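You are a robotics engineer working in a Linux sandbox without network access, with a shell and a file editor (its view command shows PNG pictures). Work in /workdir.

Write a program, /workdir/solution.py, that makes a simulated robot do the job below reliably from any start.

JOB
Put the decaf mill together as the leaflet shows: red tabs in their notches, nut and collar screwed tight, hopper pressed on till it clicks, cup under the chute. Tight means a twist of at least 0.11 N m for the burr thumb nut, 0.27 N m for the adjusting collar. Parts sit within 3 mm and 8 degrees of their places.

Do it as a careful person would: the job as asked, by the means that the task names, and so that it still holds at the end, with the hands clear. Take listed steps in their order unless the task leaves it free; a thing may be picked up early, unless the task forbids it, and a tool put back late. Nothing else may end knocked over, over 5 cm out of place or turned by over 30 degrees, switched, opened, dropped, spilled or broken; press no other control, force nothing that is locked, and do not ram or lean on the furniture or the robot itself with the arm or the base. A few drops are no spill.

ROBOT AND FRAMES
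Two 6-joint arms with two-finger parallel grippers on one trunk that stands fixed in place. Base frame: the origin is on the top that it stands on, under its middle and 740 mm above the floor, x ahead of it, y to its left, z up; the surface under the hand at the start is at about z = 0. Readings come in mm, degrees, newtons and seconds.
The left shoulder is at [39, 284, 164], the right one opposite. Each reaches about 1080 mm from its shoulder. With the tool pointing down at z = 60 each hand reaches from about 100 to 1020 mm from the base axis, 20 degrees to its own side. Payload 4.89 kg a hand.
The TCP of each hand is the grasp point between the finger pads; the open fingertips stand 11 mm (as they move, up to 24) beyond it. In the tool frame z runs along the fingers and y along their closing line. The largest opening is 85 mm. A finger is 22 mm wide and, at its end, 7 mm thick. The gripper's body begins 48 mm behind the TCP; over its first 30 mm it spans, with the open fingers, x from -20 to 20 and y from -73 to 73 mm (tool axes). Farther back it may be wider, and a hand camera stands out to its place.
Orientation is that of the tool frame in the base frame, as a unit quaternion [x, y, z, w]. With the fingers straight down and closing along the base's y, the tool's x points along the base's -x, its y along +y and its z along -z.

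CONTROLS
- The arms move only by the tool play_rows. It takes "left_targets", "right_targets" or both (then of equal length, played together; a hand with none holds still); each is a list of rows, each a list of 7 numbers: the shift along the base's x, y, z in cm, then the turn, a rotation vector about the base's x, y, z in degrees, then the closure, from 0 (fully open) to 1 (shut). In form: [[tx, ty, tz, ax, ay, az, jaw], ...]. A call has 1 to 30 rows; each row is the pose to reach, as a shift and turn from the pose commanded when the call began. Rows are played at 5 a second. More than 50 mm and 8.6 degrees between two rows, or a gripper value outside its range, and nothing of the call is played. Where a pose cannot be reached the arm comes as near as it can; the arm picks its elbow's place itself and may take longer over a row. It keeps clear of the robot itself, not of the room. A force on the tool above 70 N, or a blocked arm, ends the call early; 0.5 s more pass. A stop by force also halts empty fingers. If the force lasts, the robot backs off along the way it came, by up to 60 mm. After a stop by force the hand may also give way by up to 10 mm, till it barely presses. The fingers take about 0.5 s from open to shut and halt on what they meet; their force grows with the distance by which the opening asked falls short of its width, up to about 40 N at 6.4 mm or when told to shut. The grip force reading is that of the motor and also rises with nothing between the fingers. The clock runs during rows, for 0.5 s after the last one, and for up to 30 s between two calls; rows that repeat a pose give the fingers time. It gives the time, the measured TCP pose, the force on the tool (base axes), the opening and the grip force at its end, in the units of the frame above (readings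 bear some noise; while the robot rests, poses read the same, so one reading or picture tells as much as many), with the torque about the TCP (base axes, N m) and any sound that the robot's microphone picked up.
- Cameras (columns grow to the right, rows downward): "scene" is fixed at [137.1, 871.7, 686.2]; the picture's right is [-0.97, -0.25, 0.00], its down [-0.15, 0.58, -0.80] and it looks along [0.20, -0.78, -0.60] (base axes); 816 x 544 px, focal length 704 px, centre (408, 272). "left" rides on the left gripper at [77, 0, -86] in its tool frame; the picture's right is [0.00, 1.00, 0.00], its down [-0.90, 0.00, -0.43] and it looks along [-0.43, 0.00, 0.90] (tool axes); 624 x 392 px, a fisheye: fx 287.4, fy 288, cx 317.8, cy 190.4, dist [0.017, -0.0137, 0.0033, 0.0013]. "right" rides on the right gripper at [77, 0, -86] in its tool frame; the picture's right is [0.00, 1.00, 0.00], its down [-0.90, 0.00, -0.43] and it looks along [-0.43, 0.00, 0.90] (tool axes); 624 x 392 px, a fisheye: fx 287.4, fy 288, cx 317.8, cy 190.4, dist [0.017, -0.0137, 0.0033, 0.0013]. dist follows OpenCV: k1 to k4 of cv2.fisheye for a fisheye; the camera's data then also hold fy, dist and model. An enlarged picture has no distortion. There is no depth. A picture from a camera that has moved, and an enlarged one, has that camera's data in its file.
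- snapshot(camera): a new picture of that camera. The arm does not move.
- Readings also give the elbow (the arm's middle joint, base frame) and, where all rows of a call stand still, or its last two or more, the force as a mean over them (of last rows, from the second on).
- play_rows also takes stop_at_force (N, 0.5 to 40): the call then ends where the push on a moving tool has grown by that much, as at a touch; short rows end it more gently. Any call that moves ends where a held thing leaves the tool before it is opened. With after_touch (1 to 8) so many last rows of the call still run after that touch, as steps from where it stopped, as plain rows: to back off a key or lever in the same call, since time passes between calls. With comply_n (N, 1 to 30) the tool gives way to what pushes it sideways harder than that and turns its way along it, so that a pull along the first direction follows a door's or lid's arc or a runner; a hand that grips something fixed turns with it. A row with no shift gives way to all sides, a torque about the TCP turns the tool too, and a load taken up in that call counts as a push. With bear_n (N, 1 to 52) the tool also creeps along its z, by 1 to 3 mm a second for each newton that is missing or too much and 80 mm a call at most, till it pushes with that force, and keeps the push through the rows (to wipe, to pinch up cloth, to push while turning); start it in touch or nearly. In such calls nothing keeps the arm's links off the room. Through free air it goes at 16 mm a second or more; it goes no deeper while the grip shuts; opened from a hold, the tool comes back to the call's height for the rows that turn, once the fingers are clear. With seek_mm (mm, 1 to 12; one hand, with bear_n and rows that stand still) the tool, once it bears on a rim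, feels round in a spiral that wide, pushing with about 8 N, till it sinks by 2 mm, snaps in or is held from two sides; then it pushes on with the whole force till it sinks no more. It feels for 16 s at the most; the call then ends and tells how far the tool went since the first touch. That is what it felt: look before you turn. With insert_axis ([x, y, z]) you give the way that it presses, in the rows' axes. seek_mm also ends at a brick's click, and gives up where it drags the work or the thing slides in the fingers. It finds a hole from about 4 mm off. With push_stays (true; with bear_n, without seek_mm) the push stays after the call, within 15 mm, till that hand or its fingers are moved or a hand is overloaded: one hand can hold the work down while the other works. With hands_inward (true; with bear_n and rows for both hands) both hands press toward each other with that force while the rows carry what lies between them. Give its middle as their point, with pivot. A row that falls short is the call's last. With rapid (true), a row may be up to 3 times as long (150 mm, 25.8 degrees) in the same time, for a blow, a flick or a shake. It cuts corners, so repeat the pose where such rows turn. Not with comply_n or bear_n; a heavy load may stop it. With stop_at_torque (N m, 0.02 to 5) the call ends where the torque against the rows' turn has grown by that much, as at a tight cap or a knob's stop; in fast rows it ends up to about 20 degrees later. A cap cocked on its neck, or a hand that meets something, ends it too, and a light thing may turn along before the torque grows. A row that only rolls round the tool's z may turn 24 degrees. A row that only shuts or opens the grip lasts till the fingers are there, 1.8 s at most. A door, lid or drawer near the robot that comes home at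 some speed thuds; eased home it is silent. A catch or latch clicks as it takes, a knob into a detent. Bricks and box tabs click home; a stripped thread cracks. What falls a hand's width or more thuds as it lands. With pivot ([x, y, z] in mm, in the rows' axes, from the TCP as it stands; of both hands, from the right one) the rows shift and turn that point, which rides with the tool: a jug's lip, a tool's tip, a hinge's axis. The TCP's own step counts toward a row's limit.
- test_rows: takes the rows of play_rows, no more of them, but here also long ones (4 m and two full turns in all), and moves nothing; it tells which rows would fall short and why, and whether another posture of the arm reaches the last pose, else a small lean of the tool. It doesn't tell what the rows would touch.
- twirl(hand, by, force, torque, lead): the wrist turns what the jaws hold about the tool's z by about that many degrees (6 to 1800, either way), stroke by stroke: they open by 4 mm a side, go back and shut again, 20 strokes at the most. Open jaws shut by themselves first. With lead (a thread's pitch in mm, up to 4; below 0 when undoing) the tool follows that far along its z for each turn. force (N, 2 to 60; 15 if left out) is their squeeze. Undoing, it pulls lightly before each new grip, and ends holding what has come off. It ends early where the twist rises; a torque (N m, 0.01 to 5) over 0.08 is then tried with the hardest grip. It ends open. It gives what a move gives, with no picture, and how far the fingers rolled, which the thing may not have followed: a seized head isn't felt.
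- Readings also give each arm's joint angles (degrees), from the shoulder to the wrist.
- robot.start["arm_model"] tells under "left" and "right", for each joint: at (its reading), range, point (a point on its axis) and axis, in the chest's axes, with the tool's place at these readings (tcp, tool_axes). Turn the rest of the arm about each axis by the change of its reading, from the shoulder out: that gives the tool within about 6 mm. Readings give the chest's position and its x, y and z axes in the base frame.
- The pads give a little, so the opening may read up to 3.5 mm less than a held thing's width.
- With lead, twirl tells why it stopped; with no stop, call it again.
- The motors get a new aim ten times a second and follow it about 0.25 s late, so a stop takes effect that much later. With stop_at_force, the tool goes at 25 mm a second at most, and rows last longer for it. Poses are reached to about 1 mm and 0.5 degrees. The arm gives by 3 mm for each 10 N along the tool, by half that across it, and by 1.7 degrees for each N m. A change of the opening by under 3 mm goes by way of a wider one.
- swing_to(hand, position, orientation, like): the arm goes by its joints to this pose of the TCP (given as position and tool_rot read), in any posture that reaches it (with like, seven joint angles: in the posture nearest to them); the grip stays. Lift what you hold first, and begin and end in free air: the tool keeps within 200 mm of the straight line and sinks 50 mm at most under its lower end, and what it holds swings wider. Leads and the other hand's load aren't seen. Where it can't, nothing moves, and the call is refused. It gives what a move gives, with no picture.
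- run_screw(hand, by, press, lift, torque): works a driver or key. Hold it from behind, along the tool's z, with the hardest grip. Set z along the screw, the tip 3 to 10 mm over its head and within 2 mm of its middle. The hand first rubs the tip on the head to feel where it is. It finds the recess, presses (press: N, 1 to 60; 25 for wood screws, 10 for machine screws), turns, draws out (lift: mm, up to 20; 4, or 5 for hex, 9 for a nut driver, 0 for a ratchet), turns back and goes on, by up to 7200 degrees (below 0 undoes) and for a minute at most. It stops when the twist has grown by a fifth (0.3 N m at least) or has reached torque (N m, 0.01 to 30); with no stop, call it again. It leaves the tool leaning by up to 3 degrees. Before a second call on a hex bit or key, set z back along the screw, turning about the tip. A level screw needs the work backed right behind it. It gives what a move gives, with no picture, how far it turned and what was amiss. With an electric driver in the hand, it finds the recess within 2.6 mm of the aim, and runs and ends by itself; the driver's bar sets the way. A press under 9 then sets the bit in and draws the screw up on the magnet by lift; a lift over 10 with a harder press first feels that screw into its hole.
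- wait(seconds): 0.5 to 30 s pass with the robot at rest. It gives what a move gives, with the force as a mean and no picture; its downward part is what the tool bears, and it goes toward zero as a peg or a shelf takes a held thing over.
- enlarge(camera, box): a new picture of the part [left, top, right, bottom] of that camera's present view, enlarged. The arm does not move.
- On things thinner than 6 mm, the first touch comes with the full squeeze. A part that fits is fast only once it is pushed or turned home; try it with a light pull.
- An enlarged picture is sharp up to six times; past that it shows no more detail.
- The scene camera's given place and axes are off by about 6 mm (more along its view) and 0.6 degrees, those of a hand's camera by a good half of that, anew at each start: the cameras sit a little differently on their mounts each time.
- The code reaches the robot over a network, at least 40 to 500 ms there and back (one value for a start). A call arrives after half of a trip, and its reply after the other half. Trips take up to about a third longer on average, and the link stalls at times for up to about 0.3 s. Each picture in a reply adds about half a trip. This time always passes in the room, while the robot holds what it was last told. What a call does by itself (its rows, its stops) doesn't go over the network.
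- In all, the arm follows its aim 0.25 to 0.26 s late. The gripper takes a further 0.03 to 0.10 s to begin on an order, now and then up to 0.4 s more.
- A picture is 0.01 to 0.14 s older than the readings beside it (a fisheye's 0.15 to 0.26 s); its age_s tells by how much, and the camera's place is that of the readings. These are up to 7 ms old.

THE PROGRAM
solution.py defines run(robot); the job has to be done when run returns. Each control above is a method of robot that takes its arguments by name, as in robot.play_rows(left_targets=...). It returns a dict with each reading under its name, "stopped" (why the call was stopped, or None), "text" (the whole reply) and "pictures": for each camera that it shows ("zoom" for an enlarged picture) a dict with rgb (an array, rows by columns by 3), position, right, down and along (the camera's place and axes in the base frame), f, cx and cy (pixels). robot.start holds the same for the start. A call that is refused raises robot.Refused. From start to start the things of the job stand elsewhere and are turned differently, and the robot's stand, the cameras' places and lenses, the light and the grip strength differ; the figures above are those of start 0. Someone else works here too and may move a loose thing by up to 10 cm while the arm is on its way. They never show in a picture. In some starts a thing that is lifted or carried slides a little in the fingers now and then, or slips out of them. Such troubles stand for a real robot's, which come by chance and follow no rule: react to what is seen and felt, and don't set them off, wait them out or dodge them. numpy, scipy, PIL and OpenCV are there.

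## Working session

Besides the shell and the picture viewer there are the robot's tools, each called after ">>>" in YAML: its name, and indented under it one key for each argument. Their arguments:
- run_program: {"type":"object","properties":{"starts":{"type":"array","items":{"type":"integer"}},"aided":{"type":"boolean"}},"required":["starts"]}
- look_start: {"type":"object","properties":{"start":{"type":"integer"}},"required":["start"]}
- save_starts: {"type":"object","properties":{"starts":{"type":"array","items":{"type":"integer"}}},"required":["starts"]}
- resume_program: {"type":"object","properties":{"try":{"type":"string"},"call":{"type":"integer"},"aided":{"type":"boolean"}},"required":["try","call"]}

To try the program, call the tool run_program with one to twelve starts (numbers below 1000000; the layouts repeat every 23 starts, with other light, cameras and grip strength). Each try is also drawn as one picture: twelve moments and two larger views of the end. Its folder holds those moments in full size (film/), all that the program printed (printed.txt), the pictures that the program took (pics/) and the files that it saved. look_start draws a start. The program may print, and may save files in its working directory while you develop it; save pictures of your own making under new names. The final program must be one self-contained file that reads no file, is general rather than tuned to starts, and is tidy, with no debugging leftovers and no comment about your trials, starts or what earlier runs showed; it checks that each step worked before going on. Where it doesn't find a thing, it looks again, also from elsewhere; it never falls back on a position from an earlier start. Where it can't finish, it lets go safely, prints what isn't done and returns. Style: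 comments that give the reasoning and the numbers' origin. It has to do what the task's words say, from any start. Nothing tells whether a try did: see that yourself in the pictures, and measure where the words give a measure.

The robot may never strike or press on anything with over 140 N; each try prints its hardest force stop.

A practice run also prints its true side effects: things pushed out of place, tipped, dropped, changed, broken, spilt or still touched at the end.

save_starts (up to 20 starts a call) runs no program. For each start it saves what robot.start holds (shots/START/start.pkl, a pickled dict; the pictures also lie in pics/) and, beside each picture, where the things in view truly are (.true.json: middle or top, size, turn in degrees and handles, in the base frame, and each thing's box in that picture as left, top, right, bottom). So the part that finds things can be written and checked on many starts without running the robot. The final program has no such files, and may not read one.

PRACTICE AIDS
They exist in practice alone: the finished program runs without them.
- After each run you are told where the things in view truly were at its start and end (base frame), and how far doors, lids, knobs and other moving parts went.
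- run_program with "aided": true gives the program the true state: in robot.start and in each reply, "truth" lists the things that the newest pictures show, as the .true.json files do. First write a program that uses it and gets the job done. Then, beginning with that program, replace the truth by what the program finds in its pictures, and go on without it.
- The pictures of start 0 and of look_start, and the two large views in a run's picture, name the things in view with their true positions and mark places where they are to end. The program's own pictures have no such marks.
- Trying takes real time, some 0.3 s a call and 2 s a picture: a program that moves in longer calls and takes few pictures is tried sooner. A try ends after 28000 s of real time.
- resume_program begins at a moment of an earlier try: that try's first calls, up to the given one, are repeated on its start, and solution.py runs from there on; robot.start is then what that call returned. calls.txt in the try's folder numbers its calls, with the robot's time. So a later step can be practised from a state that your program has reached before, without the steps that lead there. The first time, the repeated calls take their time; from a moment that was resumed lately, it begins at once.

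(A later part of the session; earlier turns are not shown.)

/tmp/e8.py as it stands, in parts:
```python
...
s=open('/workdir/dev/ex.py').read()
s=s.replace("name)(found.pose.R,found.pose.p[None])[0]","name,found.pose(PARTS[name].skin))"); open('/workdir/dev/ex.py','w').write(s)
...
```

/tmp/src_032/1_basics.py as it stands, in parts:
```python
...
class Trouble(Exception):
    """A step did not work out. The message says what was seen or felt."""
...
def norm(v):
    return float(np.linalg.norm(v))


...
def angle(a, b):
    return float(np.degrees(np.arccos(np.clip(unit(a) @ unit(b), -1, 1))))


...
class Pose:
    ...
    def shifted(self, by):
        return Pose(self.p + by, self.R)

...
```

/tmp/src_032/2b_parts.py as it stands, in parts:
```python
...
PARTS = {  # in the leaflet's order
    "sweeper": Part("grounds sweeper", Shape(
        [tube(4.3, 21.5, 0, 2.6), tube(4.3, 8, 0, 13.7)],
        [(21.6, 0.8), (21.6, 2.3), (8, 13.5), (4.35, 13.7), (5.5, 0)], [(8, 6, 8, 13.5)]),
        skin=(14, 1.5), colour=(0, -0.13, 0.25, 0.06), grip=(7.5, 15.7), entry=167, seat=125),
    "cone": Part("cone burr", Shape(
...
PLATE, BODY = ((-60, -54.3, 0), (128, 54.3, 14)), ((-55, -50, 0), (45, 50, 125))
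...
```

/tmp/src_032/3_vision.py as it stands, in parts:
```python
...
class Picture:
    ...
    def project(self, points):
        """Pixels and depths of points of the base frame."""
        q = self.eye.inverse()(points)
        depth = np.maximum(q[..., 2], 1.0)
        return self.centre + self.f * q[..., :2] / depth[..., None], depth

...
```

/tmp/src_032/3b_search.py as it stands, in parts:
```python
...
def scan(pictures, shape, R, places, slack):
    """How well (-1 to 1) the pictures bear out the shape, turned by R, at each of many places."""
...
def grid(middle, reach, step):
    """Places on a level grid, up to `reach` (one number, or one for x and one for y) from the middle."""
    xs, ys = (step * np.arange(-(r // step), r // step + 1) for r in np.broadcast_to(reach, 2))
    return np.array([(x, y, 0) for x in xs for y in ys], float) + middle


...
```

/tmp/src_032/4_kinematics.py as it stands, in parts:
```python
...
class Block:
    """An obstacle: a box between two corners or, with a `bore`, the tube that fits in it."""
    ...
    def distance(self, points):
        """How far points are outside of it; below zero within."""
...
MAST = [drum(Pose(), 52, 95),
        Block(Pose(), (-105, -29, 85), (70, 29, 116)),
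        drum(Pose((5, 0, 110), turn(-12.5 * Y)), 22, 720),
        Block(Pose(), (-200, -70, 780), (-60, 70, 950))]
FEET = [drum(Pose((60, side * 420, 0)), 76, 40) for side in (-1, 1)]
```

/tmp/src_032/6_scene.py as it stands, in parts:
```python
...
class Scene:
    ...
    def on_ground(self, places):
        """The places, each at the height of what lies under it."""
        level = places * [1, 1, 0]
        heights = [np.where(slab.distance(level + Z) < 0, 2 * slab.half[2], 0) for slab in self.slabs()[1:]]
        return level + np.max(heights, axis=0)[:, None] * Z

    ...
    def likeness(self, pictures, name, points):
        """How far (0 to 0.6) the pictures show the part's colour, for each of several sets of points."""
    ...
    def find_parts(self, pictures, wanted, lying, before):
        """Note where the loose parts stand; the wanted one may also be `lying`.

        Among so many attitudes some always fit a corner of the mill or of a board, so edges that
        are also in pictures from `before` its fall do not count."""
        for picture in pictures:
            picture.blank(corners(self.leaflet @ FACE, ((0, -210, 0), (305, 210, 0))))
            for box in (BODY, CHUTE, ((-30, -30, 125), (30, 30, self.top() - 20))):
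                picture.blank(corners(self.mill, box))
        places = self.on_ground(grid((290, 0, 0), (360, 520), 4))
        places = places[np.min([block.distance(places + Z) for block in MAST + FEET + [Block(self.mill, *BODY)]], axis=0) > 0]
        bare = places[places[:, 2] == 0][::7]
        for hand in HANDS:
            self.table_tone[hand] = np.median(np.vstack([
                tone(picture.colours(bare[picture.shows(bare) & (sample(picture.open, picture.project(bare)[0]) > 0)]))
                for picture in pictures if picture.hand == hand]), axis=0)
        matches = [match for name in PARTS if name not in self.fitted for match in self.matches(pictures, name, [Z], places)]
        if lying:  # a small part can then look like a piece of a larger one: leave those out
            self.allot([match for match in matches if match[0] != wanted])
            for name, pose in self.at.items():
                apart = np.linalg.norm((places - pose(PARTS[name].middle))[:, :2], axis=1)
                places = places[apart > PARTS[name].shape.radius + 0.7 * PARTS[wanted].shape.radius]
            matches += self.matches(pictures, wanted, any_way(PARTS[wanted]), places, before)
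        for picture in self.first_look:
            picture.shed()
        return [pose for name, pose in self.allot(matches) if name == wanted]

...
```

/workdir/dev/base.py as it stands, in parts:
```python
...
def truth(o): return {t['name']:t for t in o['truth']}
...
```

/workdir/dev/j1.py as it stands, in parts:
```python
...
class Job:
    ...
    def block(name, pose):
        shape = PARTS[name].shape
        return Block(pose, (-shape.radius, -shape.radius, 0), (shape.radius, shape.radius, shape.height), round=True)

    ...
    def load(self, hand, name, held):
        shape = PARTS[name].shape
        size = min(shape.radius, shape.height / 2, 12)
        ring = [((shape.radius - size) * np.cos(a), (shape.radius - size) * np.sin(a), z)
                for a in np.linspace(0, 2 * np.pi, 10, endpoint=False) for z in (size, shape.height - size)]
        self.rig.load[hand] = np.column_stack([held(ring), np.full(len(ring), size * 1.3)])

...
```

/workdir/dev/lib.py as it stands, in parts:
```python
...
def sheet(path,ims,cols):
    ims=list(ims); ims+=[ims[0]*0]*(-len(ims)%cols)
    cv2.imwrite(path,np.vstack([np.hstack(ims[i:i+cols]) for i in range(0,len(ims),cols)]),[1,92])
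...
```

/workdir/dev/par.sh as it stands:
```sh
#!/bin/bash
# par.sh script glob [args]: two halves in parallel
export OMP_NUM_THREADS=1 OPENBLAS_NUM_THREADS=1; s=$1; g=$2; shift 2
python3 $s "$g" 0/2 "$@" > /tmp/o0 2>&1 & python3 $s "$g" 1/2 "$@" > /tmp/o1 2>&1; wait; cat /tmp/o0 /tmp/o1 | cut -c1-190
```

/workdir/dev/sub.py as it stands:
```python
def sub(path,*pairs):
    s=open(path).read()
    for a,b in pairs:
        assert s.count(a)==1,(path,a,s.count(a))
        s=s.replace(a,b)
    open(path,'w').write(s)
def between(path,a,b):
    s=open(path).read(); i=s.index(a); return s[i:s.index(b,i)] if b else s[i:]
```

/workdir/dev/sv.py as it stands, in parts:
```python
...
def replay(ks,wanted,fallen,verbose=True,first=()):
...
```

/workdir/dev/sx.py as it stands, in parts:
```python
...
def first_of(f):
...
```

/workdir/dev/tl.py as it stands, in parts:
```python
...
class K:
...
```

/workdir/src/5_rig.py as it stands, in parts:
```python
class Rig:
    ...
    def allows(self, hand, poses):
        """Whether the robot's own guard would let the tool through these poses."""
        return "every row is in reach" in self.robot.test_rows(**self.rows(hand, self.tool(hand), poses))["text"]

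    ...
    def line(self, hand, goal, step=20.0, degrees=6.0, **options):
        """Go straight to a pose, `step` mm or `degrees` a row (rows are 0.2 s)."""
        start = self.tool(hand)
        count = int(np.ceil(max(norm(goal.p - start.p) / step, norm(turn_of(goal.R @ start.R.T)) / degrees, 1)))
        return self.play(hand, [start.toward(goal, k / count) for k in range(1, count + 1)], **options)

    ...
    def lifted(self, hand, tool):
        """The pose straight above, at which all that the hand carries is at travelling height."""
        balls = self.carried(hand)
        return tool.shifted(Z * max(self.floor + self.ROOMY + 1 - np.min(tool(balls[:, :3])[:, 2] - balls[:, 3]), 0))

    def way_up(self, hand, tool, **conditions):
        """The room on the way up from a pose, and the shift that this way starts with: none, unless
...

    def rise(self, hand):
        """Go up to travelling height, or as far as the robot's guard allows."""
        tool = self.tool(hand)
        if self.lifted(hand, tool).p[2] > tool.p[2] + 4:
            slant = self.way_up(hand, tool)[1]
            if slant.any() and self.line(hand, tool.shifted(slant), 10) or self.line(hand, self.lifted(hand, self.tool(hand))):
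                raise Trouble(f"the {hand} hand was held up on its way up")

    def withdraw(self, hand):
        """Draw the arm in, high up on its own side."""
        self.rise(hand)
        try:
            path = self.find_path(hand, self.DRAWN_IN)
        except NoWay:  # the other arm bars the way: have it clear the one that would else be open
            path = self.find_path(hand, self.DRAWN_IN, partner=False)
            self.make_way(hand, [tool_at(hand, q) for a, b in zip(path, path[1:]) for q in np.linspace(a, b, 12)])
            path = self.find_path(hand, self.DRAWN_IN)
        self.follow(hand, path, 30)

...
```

```bash
cd /workdir; awk '$1>=370 && $1<=419' runs/034_start11/log.txt | grep -v "zoom\|make_way" | sed -E 's/ +/ /g' | cut -c1-330 | head -60; echo; awk '$1>=278 && $1<=296' runs/034_start4/log.txt | grep -v "zoom\|make_way" | sed -E 's/ +/ /g' | cut -c1-250
```

```text
 370 660.8 = nut foot [55.9 46.8 7.9] tilt 88.5 err [ 0.1 -0.4 -0.9] truetilt 89 age 0 sup 0.64 0.41 0.41 0.36 0.34 0.44 [1.6s]
 370 660.8 > choose_grasp nut left
 370 660.8 = left local [20.9 -0.5 7.3] lean 90 merit -69.1 [0.5s]
 371 666.2 . play_ l 13 p [ 56.5 62.1 129.2] F [-0.5 0.3 -0.6] gap 84.7 
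 372 667.4 . play_ l 1 p [ 56.5 62.1 129.1] F [-0.4 -0.3 -0.1] gap 26.8 
 372 667.4 > allows left
 373 667.4 . test every row is in reach
 373 667.4 = True [0.0s]
 374 670.9 . play_ l 4 {'stop_at_force': 6} p [56.2 61.7 59.7] F [ 0.5 0.2 -1. ] gap 26.8 
 374 670.9 > confirm left nut
 376 672.0 = nut foot [56.1 46.9 8. ] tilt 88.5 err [ 0.3 -0.4 -0.8] truetilt 89 age 0 sup 0.79 0.66 [0.1s]
 377 673.5 . play_ l 3 p [52.7 58.9 44.3] F [ 0.1 0.2 -0.1] gap 26.8 
 378 674.3 . play_ l 1 p [54.5 58.2 44.3] F [-0.2 -0.5 0.3] gap 26.8 
 379 675.2 . play_ l 1 p [54.5 58.1 44.3] F [0. 0.7 0.3] gap 26.8 
 380 676.8 . play_ l 5 {'stop_at_force': 5} p [51.4 54.7 28.5] F [-0.6 -0.1 -0.5] gap 26.8 
 381 677.8 . play_ l 1 p [51.4 54.7 28.5] F [0.8 0.3 0.2] gap 14.3 
 381 677.8 = held [-0.1 7.9 21. ] axis [ 0.2 -100. 0.4] | nut foot [56.1 46.9 8. ] tilt 88.5 err [ 0.3 -0.4 -0.8] truetilt 88 age 0 [2.8s]
 381 677.8 > lift
 382 678.9 . play_ l 2 p [51.6 54.9 40.4] F [ 0. -0.6 0. ] gap 14.3 
 383 679.7 . play_ l 6 p [51.2 54.1 51.5] F [-1.2 -1.1 0.1] gap 14.3 left hand out of reach, approached as far as the arm can: row 1 (row 1: the arm would meet the robot's body; short by 5.0 mm and 0.0 degrees)
 383 679.7 > set_down
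 384 680.5 . play_ l 5 p [51.2 54.1 51.5] F [-0.9 0.1 0.2] gap 14.3 left hand out of reach, approached as far as the arm can: row 1 (row 1: the arm would meet the robot's body; short by 18.0 mm and 0.0 degrees)
 385 683.2 . play_ r 10 p [ 67.4 -223. 629.5] F [ 0. -0.7 -0.1] gap 85.3 
 386 684.1 . play_ l 11 p [51.2 54.1 51.5] F [ 0. -0.3 -0.3] gap 14.3 left hand out of reach, approached as far as the arm can: row 1 (row 1: the arm would meet the robot's body; short by 15.0 mm and 1.0 degrees)
 386 684.1 !! Trouble the left arm did not get where it was sent (None)
 386 684.1 > recover
 387 685.8 . wait l 0 {'seconds': 1.0} p [51.2 54.1 51.5] F [-1.1 -0.4 0.2] gap 14.3 
 387 685.8 > lift
 388 686.8 . play_ l 2 p [50.5 54.4 63.9] F [-0.1 0.6 0.3] gap 14.3 
 389 688.2 . play_ l 4 p [ 51.8 54.8 141.7] F [ 0. 0.1 -1.1] gap 14.3 
 389 688.2 > set_down
 390 692.4 . play_ l 17 p [ 118.8 -209.5 142.8] F [-0.5 -0.7 -0.9] gap 14.3 
 391 696.9 . play_ l 5 {'stop_at_force': 6} p [ 121. -209.1 46. ] F [-0.3 -0.2 0.4] gap 14.3 
 392 699.5 . play_ l 12 {'stop_at_force': 3} p [ 119.1 -208.9 29.7] F [-0.5 0.1 0.7] gap 14.3 STOP stopped in row 10 (left hand): the force on the tool changed by as much as was asked; the commanded pose now lies on the row's line, as far along as the tool got 
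 392 699.5 > let_go
 393 700.5 . play_ l 1 p [ 119. -208.8 29.6] F [0.1 0.4 0.2] gap 22.9 
 394 702.0 . play_ l 4 p [ 119.1 -209. 55.5] F [ 1.2 -1. 0. ] gap 22.9 
 395 703.4 . play_ l 4 p [ 119. -208.9 133.7] F [ 0.4 -0.6 -0.2] gap 22.9 
 395 703.4 ===== nut395
 395 703.4 > seek nut True False
 395 703.4 > survey nut True
 396 704.6 . play_ l 1 p [ 119.1 -209. 133.4] F [ 0.5 0.3 -0.1] gap 84.7 
 397 708.7 . play_ l 17 p [440. 170.8 380.7] F [ 0.7 -0.4 -0.2] gap 84.7 
 401 713.5 . play_ r 13 p [ 440. -169. 379.6] F [ 0.3 -0.2 0.1] gap 85.3 
 405 716.8 . play_ r 6 p [ 299.5 -171.1 380.2] F [ 0.1 -0.5 -0.2] gap 85.3 
 409 720.1 . play_ l 6 p [299.9 170.5 380.6] F [ 0. -0.2 0.4] gap 84.7 
 412 721.3 = mill [362. -42.6 -0. ] head -178.4 err [-0. -0.6] dyaw -0.4 boards 2 chances [array([ 117.9, -209.3, 3.2])]
 412 721.3 > examine right nut
 413 742.5 . play_ r 26 p [ 193. -210.3 132.3] F [0.1 0.2 0.1] gap 85.3 
 416 750.5 . play_ r 30 p [ 70.9 -163.2 148.4] F [ 0.4 -0.2 -0.3] gap 85.3 
 417 751.9 . play_ r 4 p [ 63.1 -161.1 132. ] F [-0.2 0. 0.1] gap 85.3 
 419 753.0 = nut foot [ 126.5 -209.9 8.9] tilt 89.0 err [-0.4 0.6 0. ] truetilt 89 age 0 sup 0.48 0.40 0.46 0.47 0.47 0.46 [1.5s]
 419 753.0 ##### lies nut ([120.0, -208.0, 9.0], 89) seen tilt 89
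 419 753.0 > take nut
 419 753.0 > choose_grasp nut
 419 753.0 = right local [15.5 -6.1 18. ] lean 53 merit 1.8 [0.1s]
 419 753.0 > examine right nut

 278 511.0 . play_ r 6 p [226.2 -82.4 139.2] F [-0.4 0.4 -0.1] gap 18.6 
 278 511.0 ##### CORNER nut mast [ 40.6 -25.7 0. ] [ 84.5 -53.5 0. ] lying 0
 279 514.3 . play_ r 13 p [105.7 -68.1 139.6] F [ 0.9 0.4 -0.5] gap 18.6 
 280 518.8 . play_ r 5 {'stop_at_force': 6} p [106.6 -66.9 43.9] F [-0.4 -0.7 0.1] gap 18.6 
 281 521.6 . play_ r 13 {'stop_at_force': 3} p [106.9 -66.2 27.1] F [ 0.1 -0.4 -1. ] gap 18.6 STOP stopped in row 10 (right hand): the force on the tool changed by as much as was asked; the commanded pose now lies on the row's line, as far along as t
 281 521.6 > let_go
 282 522.6 . play_ r 1 p [106.9 -66.2 27. ] F [-0.2 0.2 -0.5] gap 26.7 
 283 524.1 . play_ r 4 p [106.9 -66.9 52.8] F [0.2 0. 0. ] gap 26.7 
 284 525.8 . play_ r 5 p [106.7 -67.3 133.1] F [0.5 0.2 0.4] gap 26.7 
 285 532.6 . play_ r 30 p [153.6 -94.4 222.4] F [ 0.3 -0.4 -0.1] gap 26.7 
 286 533.8 . play_ r 3 p [150.4 -96. 136.7] F [0.3 0.1 0.3] gap 26.7 
 287 534.9 . play_ r 1 p [150.5 -96.1 136.8] F [ 1.1 -0.9 -0.3] gap 10.9 
 288 540.0 . play_ r 6 {'stop_at_force': 4} p [150.8 -93.8 26.8] F [0.1 0.7 0.7] gap 10.9 
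 289 540.8 . play_ r 1 p [150.9 -95.7 26.4] F [-0.2 0.2 0.2] gap 10.9 
 290 543.4 . play_ r 27 {'stop_at_force': 2.5} p [125.5 -80.1 26.3] F [-1. -0.3 0.4] gap 10.9 STOP stopped in row 9 (right hand): the force on the tool changed by as much as was asked; the commanded pose now lies on the row's line, as far along as th
 291 544.5 . play_ r 2 p [152.2 -95.4 41.3] F [-0.2 0. 0.8] gap 10.9 
 292 546.1 . play_ r 5 p [150.8 -93.4 134. ] F [ 1.3 -0.3 -0.1] gap 10.9 
 292 546.1 ===== nut292
 292 546.1 > seek nut True False
 292 546.1 > survey nut True
 293 548.2 . play_ l 7 p [439.3 168.6 379.4] F [-0.7 0.6 -0.3] gap 85.1 
```

```bash
cd /workdir; cat src/3b_search.py; cat dev/sx.py dev/tl.py
```

```text
NO_EDGE = np.array([128, 128, 0], np.float32)  # fields are kept as bytes: 127 times the value, plus this


def edge_field(picture, blur):
    """Edge directions as doubled-angle vectors of length 0 to 1, spread over `blur` pixels, and
    a third layer that is 0 where the view is blocked. Clutter cancels out in such a field."""
    level = int(round(2 * np.log2(max(blur, 1.5))))
    if 0 not in picture.fields:
        gx, gy = picture.slopes(1.4)
        strength = np.mean(gx * gx + gy * gy, axis=-1, keepdims=True) + FAINT ** 2
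        sharp = np.dstack([np.mean(gx * gx - gy * gy, axis=-1), np.mean(2 * gx * gy, axis=-1)]) / strength
        picture.fields[0] = sharp.astype(np.float16)
    if level not in picture.fields:
        sigma, open_ = 2 ** (level / 2), picture.open[..., None].astype(np.float32)
        field = cv2.GaussianBlur(picture.fields[0] * open_, (0, 0), sigma) * np.float32(np.hypot(1, sigma / 1.5))
        field /= np.sqrt(0.5 + np.sum(field ** 2, axis=-1, keepdims=True))
        picture.fields[level] = np.round(127 * np.dstack([field * open_, open_]) + NO_EDGE).astype(np.uint8)
    return picture.fields[level]


def scan(pictures, shape, R, places, slack):
    """How well (-1 to 1) the pictures bear out the shape, turned by R, at each of many places."""
    total, seen = np.zeros((2, len(places)))
    tiles = (places[:, :2] - places[:, :2].min(axis=0)) // 170 @ [1, 100]
    for picture in pictures:
        eye = picture.eye
        pixels, depths = picture.project(places + R[:, 2] * shape.height / 2)
        spare = 0.7 * shape.span * picture.f / depths[:, None]
        in_view = np.all((pixels > -spare) & (pixels < picture.size + spare), axis=1) & (depths > 60)
        for tile in np.unique(tiles[in_view]):  # within a tile the shape looks much the same
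            here = np.flatnonzero(in_view & (tiles == tile))
            pose = eye.inverse() @ Pose(places[here].mean(axis=0), R)  # in the camera's frame
            points, tangents = shape.edges(pose.inverse().p, 72)
            if len(points) < 8:
                continue
            points, tangents = pose(points), tangents @ pose.R.T
            tx, ty = unit(tangents[:, :2] * points[:, 2:] - points[:, :2] * tangents[:, 2:]).T
            shifts = (eye.inverse()(places[here]) - pose.p).astype(np.float32)
            x, y, z = (shifts[:, k, None] + points[:, k].astype(np.float32) for k in range(3))
            scale, centre = np.float32(picture.f) / np.maximum(z, 30), picture.centre.astype(np.float32)
            field = edge_field(picture, slack * picture.f / np.median(depths[in_view]))
            read = cv2.remap(field, x * scale + centre[0], y * scale + centre[1], cv2.INTER_LINEAR,
                             borderValue=NO_EDGE.tolist())
            weights = np.zeros((len(points), 3, 2), np.float32)
            weights[:, 0, 0], weights[:, 1, 0], weights[:, 2, 1] = ty * ty - tx * tx, -2 * tx * ty, 1
            sums = read.reshape(len(here), -1).astype(np.float32) @ weights.reshape(-1, 2) - NO_EDGE @ weights.sum(axis=0)
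            sums /= 127 * len(points)
            total[here] += sums[:, 0]
            seen[here] += sums[:, 1]
    return total / (seen + 0.4)  # what is hardly in view cannot score high


def grid(middle, reach, step):
    """Places on a level grid, up to `reach` (one number, or one for x and one for y) from the middle."""
    xs, ys = (step * np.arange(-(r // step), r // step + 1) for r in np.broadcast_to(reach, 2))
    return np.array([(x, y, 0) for x in xs for y in ys], float) + middle


def directions(tilts, apart):
    """Unit vectors at these angles from the vertical, some `apart` degrees from each other."""
    return [axis for tilt in np.radians(tilts)
            for axis in circle(np.sin(tilt), np.cos(tilt), max(round(360 * np.sin(tilt) / apart), 1))]


def spun(yaws):
    return [Pose(R=turn(yaw * Z)) for yaw in yaws]


def best_places(pictures, shape, stances, places, slack, count=1, apart=20, bonus=None):
    """Scores and poses of the best matches of a shape, put in each stance (a pose) at each place.

    They are `apart` in mm, a right angle between the axes counting as 40 mm; `bonus` adds to a score."""
    stances, scores, spots, found = list(stances), [], [], []
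    for stance in stances:
        edges = scan(pictures, shape, stance.R, places + stance.p, slack)
        top = np.argsort(-edges)[:len(places) // 30 + 5]
        scores.append(edges[top] + (bonus(stance.R, places[top] + stance.p) if bonus else 0))
        spots.append(places[top])
    scores, spots, axes = np.array(scores), np.array(spots), np.array([[28 * stance.axis] for stance in stances])
    while len(found) < count and scores.max() > -9:
        row, k = np.unravel_index(scores.argmax(), scores.shape)
        found.append((float(scores[row, k]), stances[row].shifted(spots[row, k])))
        scores[np.hypot(np.linalg.norm((spots - spots[row, k])[..., :2], axis=-1),
                        np.linalg.norm(axes - axes[row], axis=-1)) < apart] = -9
    return found


def pin_down(pictures, shape, pose, covers):
    """From a match that is some 2 mm and 7 degrees off to a close fit."""
    middle = pose(Z * shape.height / 2)
    stances = [pose.turned(pose.R @ swing(Z, axis) @ pose.R.T, middle) for axis in directions((0, 3.5, 7), 3.6)]
    cube = np.vstack([grid(z * Z, 2.1, 1) for z in (-1.5, 0, 1.5)])
    return fit(pictures, shape, best_places(pictures, shape, stances, cube, 0.65)[0][1], [2, 2, 2, 5, 5, 0.01],
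               covers=covers)


def tone(rgb):
    """Lightness and warmth (red against blue), as logarithms: a camera's cast only shifts them."""
    logs = np.log(np.asarray(rgb, np.float32) + 25)
    return np.stack([logs.mean(axis=-1), logs[..., 0] - logs[..., 2]], axis=-1)

# replay fallen surveys offline: sx.py 'glob' k/n [names]
exec(open('/workdir/dev/sv.py').read().split("if __name__")[0])
if os.environ.get('OLD'): exec(open(os.environ['OLD']).read())
def first_of(f):
    ks=[K(d,0) for d in pickle.load(open(glob.glob(f[:f.rindex('_')]+'_0.pkl')[0],'rb'))['pics'][:8]]
    class R:
        i=0
        def open_wide(s,*a): pass
        def travel(s,*a): pass
        def enlarge(s,h,b): s.k=ks[s.i]; s.i+=1; return s.k.pic
        def joints(s,h): return s.k.joints[h]
    sc=Scene.__new__(Scene); sc.rig=R(); return sc.overview((0,0,0))
i,n=map(int,sys.argv[2].split('/')); cnt={}; todo=[]; seen=set()
for f in sorted(glob.glob('/workdir/dev/ex/'+sys.argv[1]+'.pkl')):
    c=pickle.load(open(f,'rb')); name=c['args'][0]
    if len(c['pics'])<8 or sys.argv[3:] and name not in sys.argv[3:]: continue
    t=c['pics'][7]['truth'].get(name); d=c['pics'][0]
    if not t or d['mill'] is None or t['centre'][2]>100: continue
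    if t['tilt']<35 and not os.environ.get('STAND'): continue
    key=(f.split('_')[-2],name,tuple(np.round(np.array(t['centre'])/8)),tuple(np.round(d['tool'][1]/20)))
    if key not in seen: seen.add(key); todo.append(f)
if os.environ.get('ONLY'): todo=[f for f in todo if any(f.endswith(o+'.pkl') for o in os.environ['ONLY'].split())]
for f in todo[i::n]:
    c=pickle.load(open(f,'rb')); name=c['args'][0]; ks=[K(d,0) for d in c['pics'][:8]]; t=ks[-1].truth[name]; t0=time.time(); S=[]
    _al=Scene.allot
    def allot(s,m): S[:]=[x for x in m if x[0]==name]; return _al(s,m)
    Scene.allot=allot; sc,ch=replay(ks,name,True,False,first_of(f)); Scene.allot=_al
    e=[norm((p(PARTS[name].waist)-t['centre'])[:2]) for p in ch]; rank=next((k for k,x in enumerate(e) if x<PARTS[name].shape.span*.6+6),None)
    good=[s for _,s,p in S if norm((p(PARTS[name].waist)-t['centre'])[:2])<PARTS[name].shape.span*.6+6]; bad=[s for _,s,p in S if s not in good]
    cnt[rank]=cnt.get(rank,0)+1
    print(os.path.basename(f)[7:-4],name,t['centre'],t['tilt'],'rank',rank,'of',len(ch),'' if rank is None else 'tilt %.0f err %s'%(angle(ch[rank].axis,Z),(ch[rank](PARTS[name].middle)-t['centre']).round()),'good %.2f bad %.2f'%(max(good+[0]),max(bad+[0])),'%.0fs'%(time.time()-t0),flush=True)
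print(cnt)
import sys,glob,json,pickle,time,os,gc
for f in sorted(glob.glob('/workdir/src/[1-7]*.py')): exec(compile(open(f).read(),f,'exec'))
np.set_printoptions(precision=2,suppress=True,linewidth=190)
_t=open('/workdir/dev/trace.py').read(); exec(_t[_t.index('def flat'):_t.index('class Tracing')])
_l=open('/workdir/dev/lib.py').read(); exec(_l[_l.index('def draw'):_l.index('def solve_dims')])
class K:
    def __init__(s,d,i): vars(s).update(d); s.i=i; s.mill=unflat(s.mill); s.at=unflat(s.at); s.held=unflat(s.held); s._p=None
    @property
    def pic(s):
        if s._p is None:
            st=unflat(s.stated); s._p=Picture(dict(rgb=cv2.imdecode(s.jpg,1)[:,:,::-1].copy(),position=st.p,right=st.R[:,0],down=st.R[:,1],along=st.R[:,2],f=s.f,cx=s.centre[0]+.5,cy=s.centre[1]+.5),s.hand,unflat(s.mounts),unflat(s.tool),s.gap)
        return s._p
def load(run): return [K(d,i) for i,d in enumerate(pickle.load(open(f'/workdir/runs/{run}/keep.pkl','rb')))]
def label(im,t): cv2.putText(im,t,(3,14),0,.5,(255,255,0),1); return im
class FakeRobot:
    start=pickle.load(open('/workdir/shots/14/start.pkl','rb'))
```

```bash
cd /workdir; python3 - <<'P'
exec(open('/workdir/dev/sub.py').read())
sub('src/6_scene.py',('''        places = self.on_ground(grid((290, 0, 0), (360, 520), 4))
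        places = places[np.min([block.distance(places + Z) for block in MAST + FEET + [Block(self.mill, *BODY)]], axis=0) > 0]
''','''        places = self.on_ground(grid((338, 0, 0), (408, 660), 4))
        taken = MAST + FEET + self.rig.room["walls"] + [Block(self.mill, *BODY)]
        places = places[np.min([block.distance(places + Z) for block in taken], axis=0) > 0]
'''))
sub('src/5_rig.py',(between('src/5_rig.py','    def rise(self','    def withdraw'),'''    def rise(self, hand):
        """Go up to travelling height, or as far as the robot's guard allows."""
        for step in (20, 5):  # next to the robot's body, the guard lets only short rows through
            tool = self.tool(hand)
            if self.lifted(hand, tool).p[2] < tool.p[2] + 4:
                return
            slant = self.way_up(hand, tool)[1]
            stopped = slant.any() and self.line(hand, tool.shifted(slant), 6)
            if stopped or self.line(hand, self.lifted(hand, self.tool(hand)), step):
                raise Trouble(f"the {hand} hand was held up on its way up")

'''))
P
cat dev/sv.py | head -50; cat dev/s1.py; cat dev/mkex.py; ls dev/ex | sed 's/_[0-9]*\.pkl//' | sed 's/_start.*//' | sort | uniq -c
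```

```text
# replay a survey offline: sv.py run first_call last_call wanted fallen
exec(open('/workdir/dev/tl.py').read())
def replay(ks,wanted,fallen,verbose=True,first=()):
    class R:
        room={}; floor=0; i=0
        def open_wide(s,*a): pass
        def travel(s,*a): pass
        def fence(s,*a): pass
        def enlarge(s,h,b): s.k=ks[s.i]; s.i+=1; return s.k.pic
        def joints(s,h): return s.k.joints[h]
    sc=Scene.__new__(Scene); sc.rig=R(); sc.at={}; sc.fitted=list(ks[0].fitted); sc.mill=ks[0].mill; sc.leaflet=None; sc.boards=[]; sc.calibrated=set(HANDS); sc.table_tone={}; sc.first_look=list(first)
    ch=sc.survey((0,0,0),wanted,fallen)
    if verbose:
        for n,p in sc.at.items(): print(n,p.p,'tilt %.0f'%angle(p.axis,Z),'err',p(PARTS[n].middle)-ks[-1].truth[n]['centre'] if n in ks[-1].truth else None)
        print('chances',[(p.p,round(angle(p.axis,Z))) for p in ch])
    return sc,ch
if __name__=='__main__' and len(sys.argv)>4:
    ks=[k for k in load(sys.argv[1]) if int(sys.argv[2])<k.n<=int(sys.argv[3])]
    _bp=best_places
    def best_places(p,shape,st,pl,sl,count=1,*a,**k):
        r=_bp(p,shape,st,pl,sl,count,*a,**k)
        if shape is PARTS[sys.argv[4]].shape: print([(round(s,2),q.p,round(angle(q.axis,Z))) for s,q in r])
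        return r
    sc,ch=replay(ks,sys.argv[4],int(sys.argv[5]))
    sheet('/workdir/view/a.jpg',[cv2.resize((k.pic.rgb[:,:,::-1]*(0.5+0.5*k.pic.open[...,None])).astype(np.uint8),(400,400)) for k in ks],4)
exec(open('/workdir/dev/lib.py').read())
ims=[]
for s in (0,4,6,22):
    K,T,mill=data020(s); acc=np.zeros((800,1060,3)); wt=np.zeros((800,1060))+1e-6
    x,y=np.meshgrid(760-np.arange(800),530-np.arange(1060),indexing='ij'); P=np.stack([x,y,0*x+4],-1).astype(float)
    for n,w,p,q in K:
        if n=='survey':
            u,d=p.project(P); ok=np.all((u>0)&(u<624),-1); k=ok*np.exp(-np.hypot(x-p.eye.p[0],y-p.eye.p[1])/20)
            acc+=sample(p.rgb,u)*k[...,None]*1e9; wt+=k*1e9
    ims.append(cv2.resize((acc/wt[...,None])[...,::-1].astype(np.uint8),None,fx=.85,fy=.85,interpolation=cv2.INTER_AREA))
sheet('view/a.jpg',ims,2)
# collect all close looks (examine, find_on_mill) with their truth into small per-case files
exec(open('/workdir/dev/tl.py').read())
import re
os.makedirs('/workdir/dev/ex',exist_ok=True)
for run in sorted(glob.glob('/workdir/runs/'+sys.argv[1])):
    if not os.path.exists(run+'/keep.pkl'): continue
    raw=pickle.load(open(run+'/keep.pkl','rb')); name=os.path.basename(run); cur=None; cases=[]
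    for l in open(run+'/log.txt'):
        m=re.match(r'\s*(\d+)\s+([\d.]+) ( *)(.*)',l)
        if not m: continue
        d=len(m.group(3))//2; s=m.group(4)
        if cur and d<=cur['d']: cur=None
        if s.startswith(('> examine','> find_on_mill','> survey')): cur=dict(d=d,kind=s.split()[1],args=s.split()[2:],n=int(m.group(1)),pics=[]); cases.append(cur)
        elif cur and s.startswith('. zoom') and raw[int(s.split()[3])]['why'].endswith(cur['kind']): cur['pics'].append(raw[int(s.split()[3])])
    for c in cases:
        if len(c['pics'])>=2: pickle.dump(c,open(f"/workdir/dev/ex/{c['kind']}_{name}_{c['n']}.pkl",'wb'))
     52 examine_028
    192 examine_029
    325 examine_030
    370 examine_031
      2 find_on_mill_028
     29 find_on_mill_029
     67 find_on_mill_030
     39 find_on_mill_031
      8 survey_028
     46 survey_029
    119 survey_030
    117 survey_031
```

```bash
cd /workdir; sed -i 's/        def fence(s,\*a): pass/        fence=Rig.fence/' dev/sv.py; python3 dev/mkex.py '034_*'; cat > dev/s0.py <<'P'
# first surveys: s0.py x k/n
exec(open('/workdir/dev/sv.py').read().split("if __name__")[0])
if os.environ.get('OLD'): exec(open(os.environ['OLD']).read())
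i,n=map(int,sys.argv[2].split('/')); tot=bad=0; t0=time.time()
for f in sorted(glob.glob('/workdir/dev/ex/survey_*_0.pkl'))[i::n]:
    c=pickle.load(open(f,'rb')); ks=[K(d,0) for d in c['pics'][:8]]
    if len(ks)<8 or not ks[-1].truth: continue
    sc,ch=replay(ks,'sweeper',False,False); out=[]
    for nm in PARTS:
        t=ks[-1].truth.get(nm)
        if not t: continue
        tot+=1
        if nm not in sc.at or norm(sc.at[nm](PARTS[nm].middle)-t['centre'])>12: bad+=1; out.append((nm,t['centre'],sc.at[nm].p.round() if nm in sc.at else None))
    if out: print(os.path.basename(f),out,flush=True)
print(bad,'of',tot,round(time.time()-t0),'s')
P
dev/par.sh dev/s0.py x; OLD=/tmp/src_032/6_scene.py dev/par.sh dev/s0.py x
```

```text
survey_029_start62_0.pkl [('nut', [184.0, 319.0, 7.0], array([184., 320.,  13.]))]
survey_030_start87_0.pkl [('ring', [214.0, 336.0, 22.0], array([206., 348.,   0.]))]
survey_034_start13_0.pkl [('sweeper', [138.0, -189.0, 7.0], array([ 141., -194.,   12.]))]
3 of 207 216 s
survey_028_start13_0.pkl [('sweeper', [138.0, -189.0, 7.0], array([ 141., -194.,   12.]))]
survey_028_start7_0.pkl [('cone', [142.0, 222.0, 9.0], array([262.,  46.,   6.]))]
survey_029_start56_0.pkl [('nut', [185.0, -168.0, 7.0], array([ 184., -170.,   13.]))]
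survey_029_start61_0.pkl [('collar', [101.0, 148.0, 9.0], array([103., 149.,  13.]))]
survey_030_start89_0.pkl [('seal', [162.0, 140.0, 5.0], array([160., 145.,  13.]))]
survey_031_start111_0.pkl [('sweeper', [197.0, 306.0, 15.0], array([198., 295.,  19.])), ('nut', [23.0, 288.0, 7.0], array([ 23., 287.,  13.])), ('collar', [84.0, 104.0, 9.0], array([ 90., 1
survey_031_start98_0.pkl [('sweeper', [59.0, 275.0, 7.0], array([426., 448.,   0.]))]
survey_034_start7_0.pkl [('cone', [142.0, 222.0, 9.0], array([262.,  46.,   6.]))]
10 of 198 213 s
survey_029_start62_0.pkl [('nut', [184.0, 319.0, 7.0], array([184., 320.,  13.]))]
survey_030_start87_0.pkl [('ring', [214.0, 336.0, 22.0], array([206., 348.,   0.]))]
survey_034_start13_0.pkl [('sweeper', [138.0, -189.0, 7.0], array([ 141., -194.,   12.]))]
3 of 207 221 s
survey_028_start13_0.pkl [('sweeper', [138.0, -189.0, 7.0], array([ 141., -194.,   12.]))]
survey_028_start7_0.pkl [('cone', [142.0, 222.0, 9.0], array([262.,  46.,   6.]))]
survey_029_start54_0.pkl [('sweeper', [76.0, 90.0, 7.0], array([82., 90., 15.]))]
survey_029_start56_0.pkl [('nut', [185.0, -168.0, 7.0], array([ 184., -170.,   13.]))]
survey_029_start61_0.pkl [('collar', [101.0, 148.0, 9.0], array([103., 149.,  13.]))]
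survey_030_start89_0.pkl [('seal', [162.0, 140.0, 5.0], array([160., 145.,  13.]))]
survey_031_start111_0.pkl [('sweeper', [197.0, 306.0, 15.0], array([198., 295.,  19.])), ('nut', [23.0, 288.0, 7.0], array([ 23., 287.,  13.])), ('collar', [84.0, 104.0, 9.0], array([ 90., 1
survey_031_start98_0.pkl [('sweeper', [59.0, 275.0, 7.0], array([ 61., 267.,  12.]))]
survey_034_start7_0.pkl [('cone', [142.0, 222.0, 9.0], array([262.,  46.,   6.]))]
11 of 198 206 s
```

```bash
cd /workdir; STAND=1 dev/par.sh dev/sx.py 'survey_034_start20*' hopper; dev/par.sh dev/sx.py 'survey_031*' | grep -v "rank 0"
```

```text
034_start20_102 hopper [700.0, 7.0, 36.0] 70 rank 0 of 1 tilt 160 err [-2. -9. 11.] good 0.60 bad 0.44 38s
034_start20_175 hopper [700.0, 7.0, 36.0] 70 rank 1 of 2 tilt 70 err [-0.  1.  1.] good 0.64 bad 0.64 37s
034_start20_418 hopper [700.0, 7.0, 36.0] 70 rank 0 of 3 tilt 70 err [-0.  1.  1.] good 0.67 bad 0.62 34s
{0: 2, 1: 1}
034_start20_132 hopper [700.0, 7.0, 36.0] 70 rank 1 of 2 tilt 70 err [-2. -1.  1.] good 0.66 bad 0.67 36s
034_start20_234 hopper [700.0, 7.0, 36.0] 70 rank 0 of 2 tilt 70 err [-0.  1.  1.] good 0.64 bad 0.53 35s
{1: 1, 0: 1}
{0: 19}
{0: 18}
```

```bash
cd /workdir; sed -i "s/'%.0fs'%(time.time()-t0),flush=True)/'%.0fs'%(time.time()-t0),*[p.p[:2].round() for p in ch],flush=True)/" dev/sx.py; ONLY="_175 _132" dev/par.sh dev/sx.py 'survey_034_start20*' hopper;  dev/par.sh dev/sx.py 'survey_030*' | cut -c5-190
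```

```text
034_start20_132 hopper [700.0, 7.0, 36.0] 70 rank 1 of 2 tilt 70 err [-2. -1.  1.] good 0.66 bad 0.67 31s [106. 301.] [686.  38.]
{1: 1}
034_start20_175 hopper [700.0, 7.0, 36.0] 70 rank 1 of 2 tilt 70 err [-0.  1.  1.] good 0.64 bad 0.64 33s [358. -94.] [688.  40.]
{1: 1}
start69_269 cup [146.0, 51.0, 27.0] 90 rank 0 of 3 tilt 90 err [2. 1. 0.] good 0.75 bad 0.81 24s [152.  79.] [567. 177.] [503. 137.]
start69_98 hopper [11.0, -91.0, 37.0] 69 rank 0 of 2 tilt 70 err [ 1. -1. -0.] good 0.72 bad 0.57 33s [ 41. -76.] [400.  43.]
start72_101 cup [418.0, -179.0, 35.0] 90 rank 0 of 3 tilt 90 err [2. 1. 0.] good 0.71 bad 0.75 25s [ 419. -151.] [571.  49.] [ 50. 502.]
start72_328 cone [206.0, -195.0, 13.0] 102 rank 0 of 4 tilt 90 err [4. 5. 2.] good 0.76 bad 0.74 19s [ 211. -199.] [282. -89.] [232.   6.] [249. 491.]
start72_457 cone [206.0, -195.0, 13.0] 102 rank 0 of 4 tilt 90 err [2. 5. 2.] good 0.77 bad 0.76 18s [ 208. -199.] [280. -87.] [284.   6.] [226.   9.]
start72_698 ring [385.0, -411.0, 25.0] 102 rank 0 of 1 tilt 110 err [1. 1. 2.] good 0.80 bad 0.68 19s [ 401. -418.]
start73_250 cup [108.0, -41.0, 27.0] 90 rank 0 of 3 tilt 90 err [ 0. -1.  0.] good 0.65 bad 0.72 25s [ 85. -57.] [557. 149.] [508. 167.]
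start74_98 hopper [350.0, -87.0, 41.0] 58 rank 0 of 1 tilt 10 err [-10.  -9.  -1.] good 0.66 bad 0.50 34s [343. -91.]
start78_273 hopper [288.0, -130.0, 52.0] 167 rank 0 of 2 tilt 20 err [ 2.  0. -1.] good 0.72 bad 0.54 33s [ 278. -130.] [388. 115.]
start78_486 hopper [331.0, -227.0, 44.0] 180 rank 0 of 1 tilt 180 err [ 1.  3. -0.] good 1.02 bad 0.53 33s [ 332. -224.]
start80_100 hopper [463.0, -114.0, 36.0] 70 rank 0 of 2 tilt 180 err [11. -2.  8.] good 0.58 bad 0.58 31s [ 474. -116.] [366. -78.]
start80_684 lid [174.0, 63.0, 14.0] 180 rank 0 of 2 tilt 180 err [ 2. -1. -1.] good 1.06 bad 0.66 25s [176.  62.] [268. -23.]
start82_255 hopper [498.0, -301.0, 37.0] 69 rank 0 of 2 tilt 180 err [ 2. -9. -1.] good 0.62 bad 0.60 31s [ 500. -310.] [ 79. 306.]
start82_489 collar [429.0, -272.0, 17.0] 180 rank 0 of 2 tilt 10 err [-1. -4. -3.] good 0.72 bad 0.70 21s [ 427. -277.] [603.  -6.]
start82_600 collar [505.0, -345.0, 30.0] 91 rank None of 3  good 0.00 bad 0.71 20s [586.  -8.] [-50. 140.] [-50. 638.]
start82_87 cup [102.0, -89.0, 27.0] 90 rank 0 of 2 tilt 50 err [ 2. 11. 11.] good 0.66 bad 0.63 24s [108. -57.] [583.  54.]
start83_336 cone [300.0, 101.0, 12.0] 120 rank 0 of 3 tilt 120 err [0. 1. 0.] good 0.78 bad 0.77 20s [297.  95.] [  61. -300.] [201. 512.]
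start83_95 hopper [352.0, 96.0, 40.0] 59 rank 0 of 2 tilt 20 err [-2. 12.  3.] good 0.68 bad 0.58 33s [362. 105.] [412. -58.]
start87_492 cone [64.0, -12.0, 12.0] 120 rank 2 of 4 tilt 120 err [0. 0. 0.] good 0.70 bad 0.82 19s [304.  63.] [314. -14.] [ 59. -18.] [257. -21.]
start87_598 cone [64.0, -12.0, 12.0] 120 rank 4 of 5 tilt 30 err [ 0. -4.  3.] good 0.53 bad 0.77 20s [297.  61.] [423. 111.] [360. 111.] [248.  58.] [ 67. -13.]
start89_98 cup [-24.0, -89.0, 27.0] 90 rank 0 of 1 tilt 120 err [ 8. -1. 10.] good 0.70 bad 0.70 23s [-31. -71.]
18, None: 1, 2: 1, 4: 1}
start69_293 cup [146.0, 51.0, 27.0] 90 rank 0 of 3 tilt 90 err [2. 1. 0.] good 0.72 bad 0.80 24s [152.  79.] [597. 193.] [503. 139.]
start71_229 hopper [495.0, -32.0, 37.0] 69 rank 1 of 3 tilt 70 err [ 5.  0. -0.] good 0.52 bad 0.61 34s [ 404. -144.] [515.  -2.] [365.   1.]
start72_173 collar [322.0, 232.0, 17.0] 180 rank 0 of 1 tilt 10 err [-0.  4. -3.] good 0.90 bad 0.68 25s [321. 237.]
start72_400 cone [206.0, -195.0, 13.0] 102 rank 1 of 4 tilt 130 err [2. 1. 7.] good 0.73 bad 0.93 19s [283. -92.] [ 212. -199.] [226.   8.] [230. -70.]
start72_657 ring [385.0, -411.0, 25.0] 102 rank 0 of 1 tilt 100 err [-1.  1.  1.] good 0.86 bad 0.62 20s [ 399. -420.]
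start73_225 cup [108.0, -41.0, 27.0] 90 rank 0 of 3 tilt 120 err [  4. -11.  10.] good 0.61 bad 0.69 24s [102. -31.] [555. 207.] [511. 178.]
start74_246 cup [126.0, -298.0, 28.0] 180 rank 0 of 1 tilt 180 err [ 0.  0. -0.] good 0.82 bad 0.71 25s [ 126. -298.]
start78_100 cup [414.0, 147.0, 36.0] 180 rank 0 of 2 tilt 0 err [ 0.  1. -0.] good 0.94 bad 0.68 26s [414. 148.] [526. 138.]
start78_315 hopper [288.0, -131.0, 52.0] 167 rank 0 of 2 tilt 10 err [ -0.   1. -12.] good 0.75 bad 0.53 32s [ 282. -130.] [385.  57.]
start78_596 cone [309.0, -398.0, 12.0] 120 rank 0 of 4 tilt 120 err [1. 0. 0.] good 0.85 bad 0.82 20s [ 303. -401.] [312.  62.] [249. -15.] [253.  63.]
start80_170 hopper [514.0, -128.0, 37.0] 69 rank 0 of 2 tilt 170 err [ 6. -8.  5.] good 0.70 bad 0.48 32s [ 514. -136.] [375. -85.]
start82_221 hopper [498.0, -301.0, 37.0] 69 rank 0 of 2 tilt 160 err [-2. -3. 10.] good 0.58 bad 0.52 32s [ 491. -293.] [ 406. -116.]
start82_298 hopper [498.0, -301.0, 37.0] 69 rank 0 of 1 tilt 70 err [ 0.  1. -0.] good 0.59 bad 0.49 34s [ 519. -273.]
start82_559 collar [505.0, -345.0, 30.0] 91 rank None of 1  good 0.00 bad 0.69 21s [589.  48.]
start82_646 collar [505.0, -345.0, 30.0] 91 rank None of 3  good 0.00 bad 0.71 22s [ -52. -102.] [-52. 104.] [432. 102.]
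start83_282 cone [300.0, 101.0, 12.0] 120 rank 0 of 4 tilt 130 err [ 0. -1.  0.] good 0.75 bad 0.61 20s [296.  94.] [318. -30.] [278.  58.] [154. 616.]
start83_360 cone [300.0, 101.0, 12.0] 120 rank 0 of 3 tilt 30 err [-2. -3.  3.] good 0.65 bad 0.62 20s [300. 102.] [330.  63.] [316. -30.]
start87_154 hopper [538.0, -291.0, 37.0] 69 rank 0 of 1 tilt 70 err [ 0.  1. -0.] good 0.61 bad 0.49 33s [ 553. -260.]
start87_549 cone [64.0, -12.0, 12.0] 120 rank None of 4  good 0.00 bad 0.89 18s [312. -36.] [ 59. 296.] [199. 512.] [258. -22.]
start87_98 hopper [470.0, -86.0, 41.0] 173 rank 0 of 2 tilt 170 err [-2. -0.  1.] good 0.80 bad 0.56 32s [471. -81.] [391.  77.]
15, 1: 2, None: 3}
```

```bash
cd /workdir; cat > /tmp/q.py <<'P'
exec(open('/workdir/dev/sx.py').read().split("i,n=map")[0])
ims=[]
for f,name in (('030_start82_559','collar'),('030_start82_600','collar'),('030_start87_549','cone'),('030_start87_492','cone')):
    f=f'/workdir/dev/ex/survey_{f}.pkl'; c=pickle.load(open(f,'rb')); ks=[K(d,0) for d in c['pics'][:8]]; t=ks[-1].truth[name]; part=PARTS[name]
    _m=Scene.matches
    def m(s,pics,nm,axes,places,before=()):
        if nm==name and len(axes)>1:
            near=places[np.linalg.norm((places-t['centre'])[:,:2],axis=1)<60]
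            for _,sc,p in _m(s,pics,nm,axes,near,before):
                print(name,round(sc,2),(p(part.middle)-t['centre']).round(),round(angle(p.axis,Z)),'edge',scan(pics,part.shape,p.R,p.p[None],1.5),'like',s.likeness(pics,nm,p(part.skin)),'before',scan(before,part.shape,p.R,p.p[None],2))
            n=0
            for pic in pics:
                u=pic.project(np.array(t['centre']))[0]
                if (u>5).all() and (u<619).all() and n<3:
                    n+=1; ims.append(cv2.resize(cv2.getRectSubPix((pic.rgb[:,:,::-1]*(0.6+0.4*pic.open[...,None])).astype(np.uint8),(110,110),tuple(map(float,u))),(260,260),interpolation=cv2.INTER_CUBIC))
            ims.extend([ims[0]*0]*(3-n)); print()
        return []
    Scene.matches=m; replay(ks,name,True,False,first_of(f)); Scene.matches=_m
sheet('/workdir/view/a.jpg',ims,6)
P
python3 /tmp/q.py; cat src/2a_shape.py | head -88
```

```text
collar 0.37 [33.  7.  0.] 120 edge [0.32] like 0.11382647245873194 before [0.04]
collar 0.39 [ 1. -5.  1.] 80 edge [0.3] like 0.1150474315556267 before [-0.05]
collar 0.41 [41. 47.  0.] 60 edge [0.37] like 0.0710652594587711 before [0.01]
collar 0.35 [35.  5.  0.] 60 edge [0.31] like 0.06356242713767078 before [0.]

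collar 0.55 [-3.  1.  8.] 90 edge [0.38] like 0.21434485765948 before [-0.01]
collar 0.46 [37. 51.  8.] 60 edge [0.36] like 0.11688793031124656 before [-0.03]
collar 0.61 [11. -5.  9.] 110 edge [0.4] like 0.23538804172258998 before [-0.14]
collar 0.49 [-13. -15.   1.] 110 edge [0.29] like 0.24497105502399985 before [-0.01]

cone 0.68 [0. 0. 0.] 120 edge [0.45] like 0.25245011863444705 before [-0.2]
cone 0.59 [8. 2. 1.] 110 edge [0.39] like 0.2543937045783136 before [0.]
cone 0.55 [ 0. -4.  3.] 30 edge [0.27] like 0.30120620755545674 before [-0.04]
cone 0.49 [-0. -0.  0.] 120 edge [0.26] like 0.24888757253158164 before [-0.09]

cone 0.7 [0. 0. 0.] 120 edge [0.46] like 0.2659958001714067 before [-0.2]
cone 0.55 [-2. -4.  2.] 20 edge [0.29] like 0.27771982237912585 before [-0.]
cone 0.53 [4. 4. 5.] 70 edge [0.34] like 0.2115835243079064 before [-0.13]
cone 0.5 [-4. -2.  5.] 60 edge [0.26] like 0.2685657045648542 before [0.01]

# ---------------------------------------------------------------------------------------------
# Shapes. All sizes are in mm, measured on enlarged pictures of the parts; z = 0 is the foot.
# ---------------------------------------------------------------------------------------------

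class Shape:
    """Turned sections, plus straight edges and boxes, with the edges that they show to an eye.

    sections: outlines of (radius, z) corners, which hide what lies behind them
    rims:     circles (radius, z) that show as edges
    walls:    (radius, z, radius, z) of cylinders and cones whose outline shows
    lines:    straight edges, as two points;  boxes: (low corner, high corner), which hide too"""

    GRID = 0.25

    def __init__(self, sections=(), rims=(), walls=(), lines=(), boxes=()):
        self.sections, self.rims, self.walls = list(sections), list(rims), list(walls)
        self.lines, self.boxes = list(lines), [np.array(b, float) for b in boxes]
        self.corners = np.array([c for s in self.sections for c in s] + self.rims or [(0, 0)], float)
        self.radius, self.height = self.corners.max(axis=0)
        self.hull = np.vstack([circle(radius, z, 24) for radius, z in self.corners])
        # The least share of its edges that a true match shows; clear plastic has faint ones.
        self.clear = 0.35 if self.sections or self.lines else 0.17
        solid = np.zeros((int(self.height / self.GRID) + 6, int(self.radius / self.GRID) + 4), np.uint8)
        for section in self.sections:
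            cv2.fillPoly(solid, [np.round(np.array(section) / self.GRID + [0, 2]).astype(np.int32)], 1)
        self.solid = cv2.erode(solid, np.ones((5, 5), np.uint8)) > 0  # so that no edge hides itself
        points, tangents = [], []
        for number, (radius, z) in enumerate(self.rims):
            points.append(circle(radius, z, int(24 + 2 * radius), start=number))
            tangents.append(np.cross(Z, points[-1]) / radius)
        for ends in self.lines:
            points.append(self._along(*np.array(ends, float)))
            tangents.append(np.tile(unit(np.subtract(ends[1], ends[0])), (len(points[-1]), 1)))
        self.fixed = np.vstack(points), np.vstack(tangents)
        self.span = np.linalg.norm(self.fixed[0] - Z * self.height / 2, axis=1).max()

    @staticmethod
    def _along(a, b):
        count = int(np.clip(norm(b - a) / 2, 3, 24))
        return a + (b - a) * (np.arange(count)[:, None] + 0.5) / count

    def hides(self, points, eye):
        """Which points (in the shape's frame) lie behind the shape."""
        hidden = hidden_by(self.boxes, points, eye)
        if self.sections and len(points):
            rays = unit(eye - points)
            # March along each ray through the ball that holds the sections.
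            low = min(z for section in self.sections for _, z in section)
            middle, size = Z * (low + self.height) / 2, np.hypot(self.radius, (self.height - low) / 2)
            nearest = np.sum((middle - points) * rays, axis=1)
            way = np.maximum(nearest - size, 0.4)[:, None] + np.arange(0, 2 * size, 0.9)
            x, y, z = (points[:, k, None] + way * rays[:, k, None] for k in range(3))
            rows = np.clip(z / self.GRID + 2.5, 0, self.solid.shape[0] - 1).astype(int)
            columns = np.minimum(np.hypot(x, y) / self.GRID + 0.5, self.solid.shape[1] - 1).astype(int)
            hidden |= self.solid[rows, columns].any(axis=1)
        return hidden

    def edges(self, eye, most=9999):
        """Points and tangents of all the edges that an eye (in the shape's frame) sees."""
        points, tangents = ([part] for part in self.fixed)
        out, bearing = np.hypot(eye[0], eye[1]) + 1e-6, np.arctan2(eye[1], eye[0])
        for r0, z0, r1, z1 in self.walls:
            # A cone's outline is where the ray from the eye touches it.
            cosine = (r0 + (r1 - r0) / (z1 - z0) * (eye[2] - z0)) / out
            for a in bearing + np.arccos(cosine) * np.array([-1, 1]) if abs(cosine) < 0.95 else ():
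                radial = np.array([np.cos(a), np.sin(a), 0])
                ends = r0 * radial + z0 * Z, r1 * radial + z1 * Z
                points.append(self._along(*ends))
                tangents.append(np.tile(unit(ends[1] - ends[0]), (len(points[-1]), 1)))
        total = sum(map(len, points))
        some = np.linspace(0, total - 1, min(total, most)).astype(int)
        points, tangents = np.vstack(points)[some], np.vstack(tangents)[some]
        endways = np.abs(np.sum(unit(eye - points) * tangents, axis=1)) > 0.97
        keep = ~self.hides(points, eye) & ~endways
        return points[keep], tangents[keep]

    def resting(self, axis):
        """Its pose when it lies on z = 0 with its axis this way and its middle over the origin."""
        radii, heights = self.corners.T
        lowest = np.min(heights * axis[2] - radii * np.hypot(axis[0], axis[1]))
        return Pose([*(-axis[:2] * self.height / 2), -lowest], swing(Z, axis))


def tip_reach(gap):
    """How far the fingertips stand beyond the TCP at an opening (found by touching the table)."""
    return float(np.interp(gap, [0, 17, 34, 51, 68.7, 85], [24.0, 24.1, 22.8, 20.5, 16.5, 10.8]))
```

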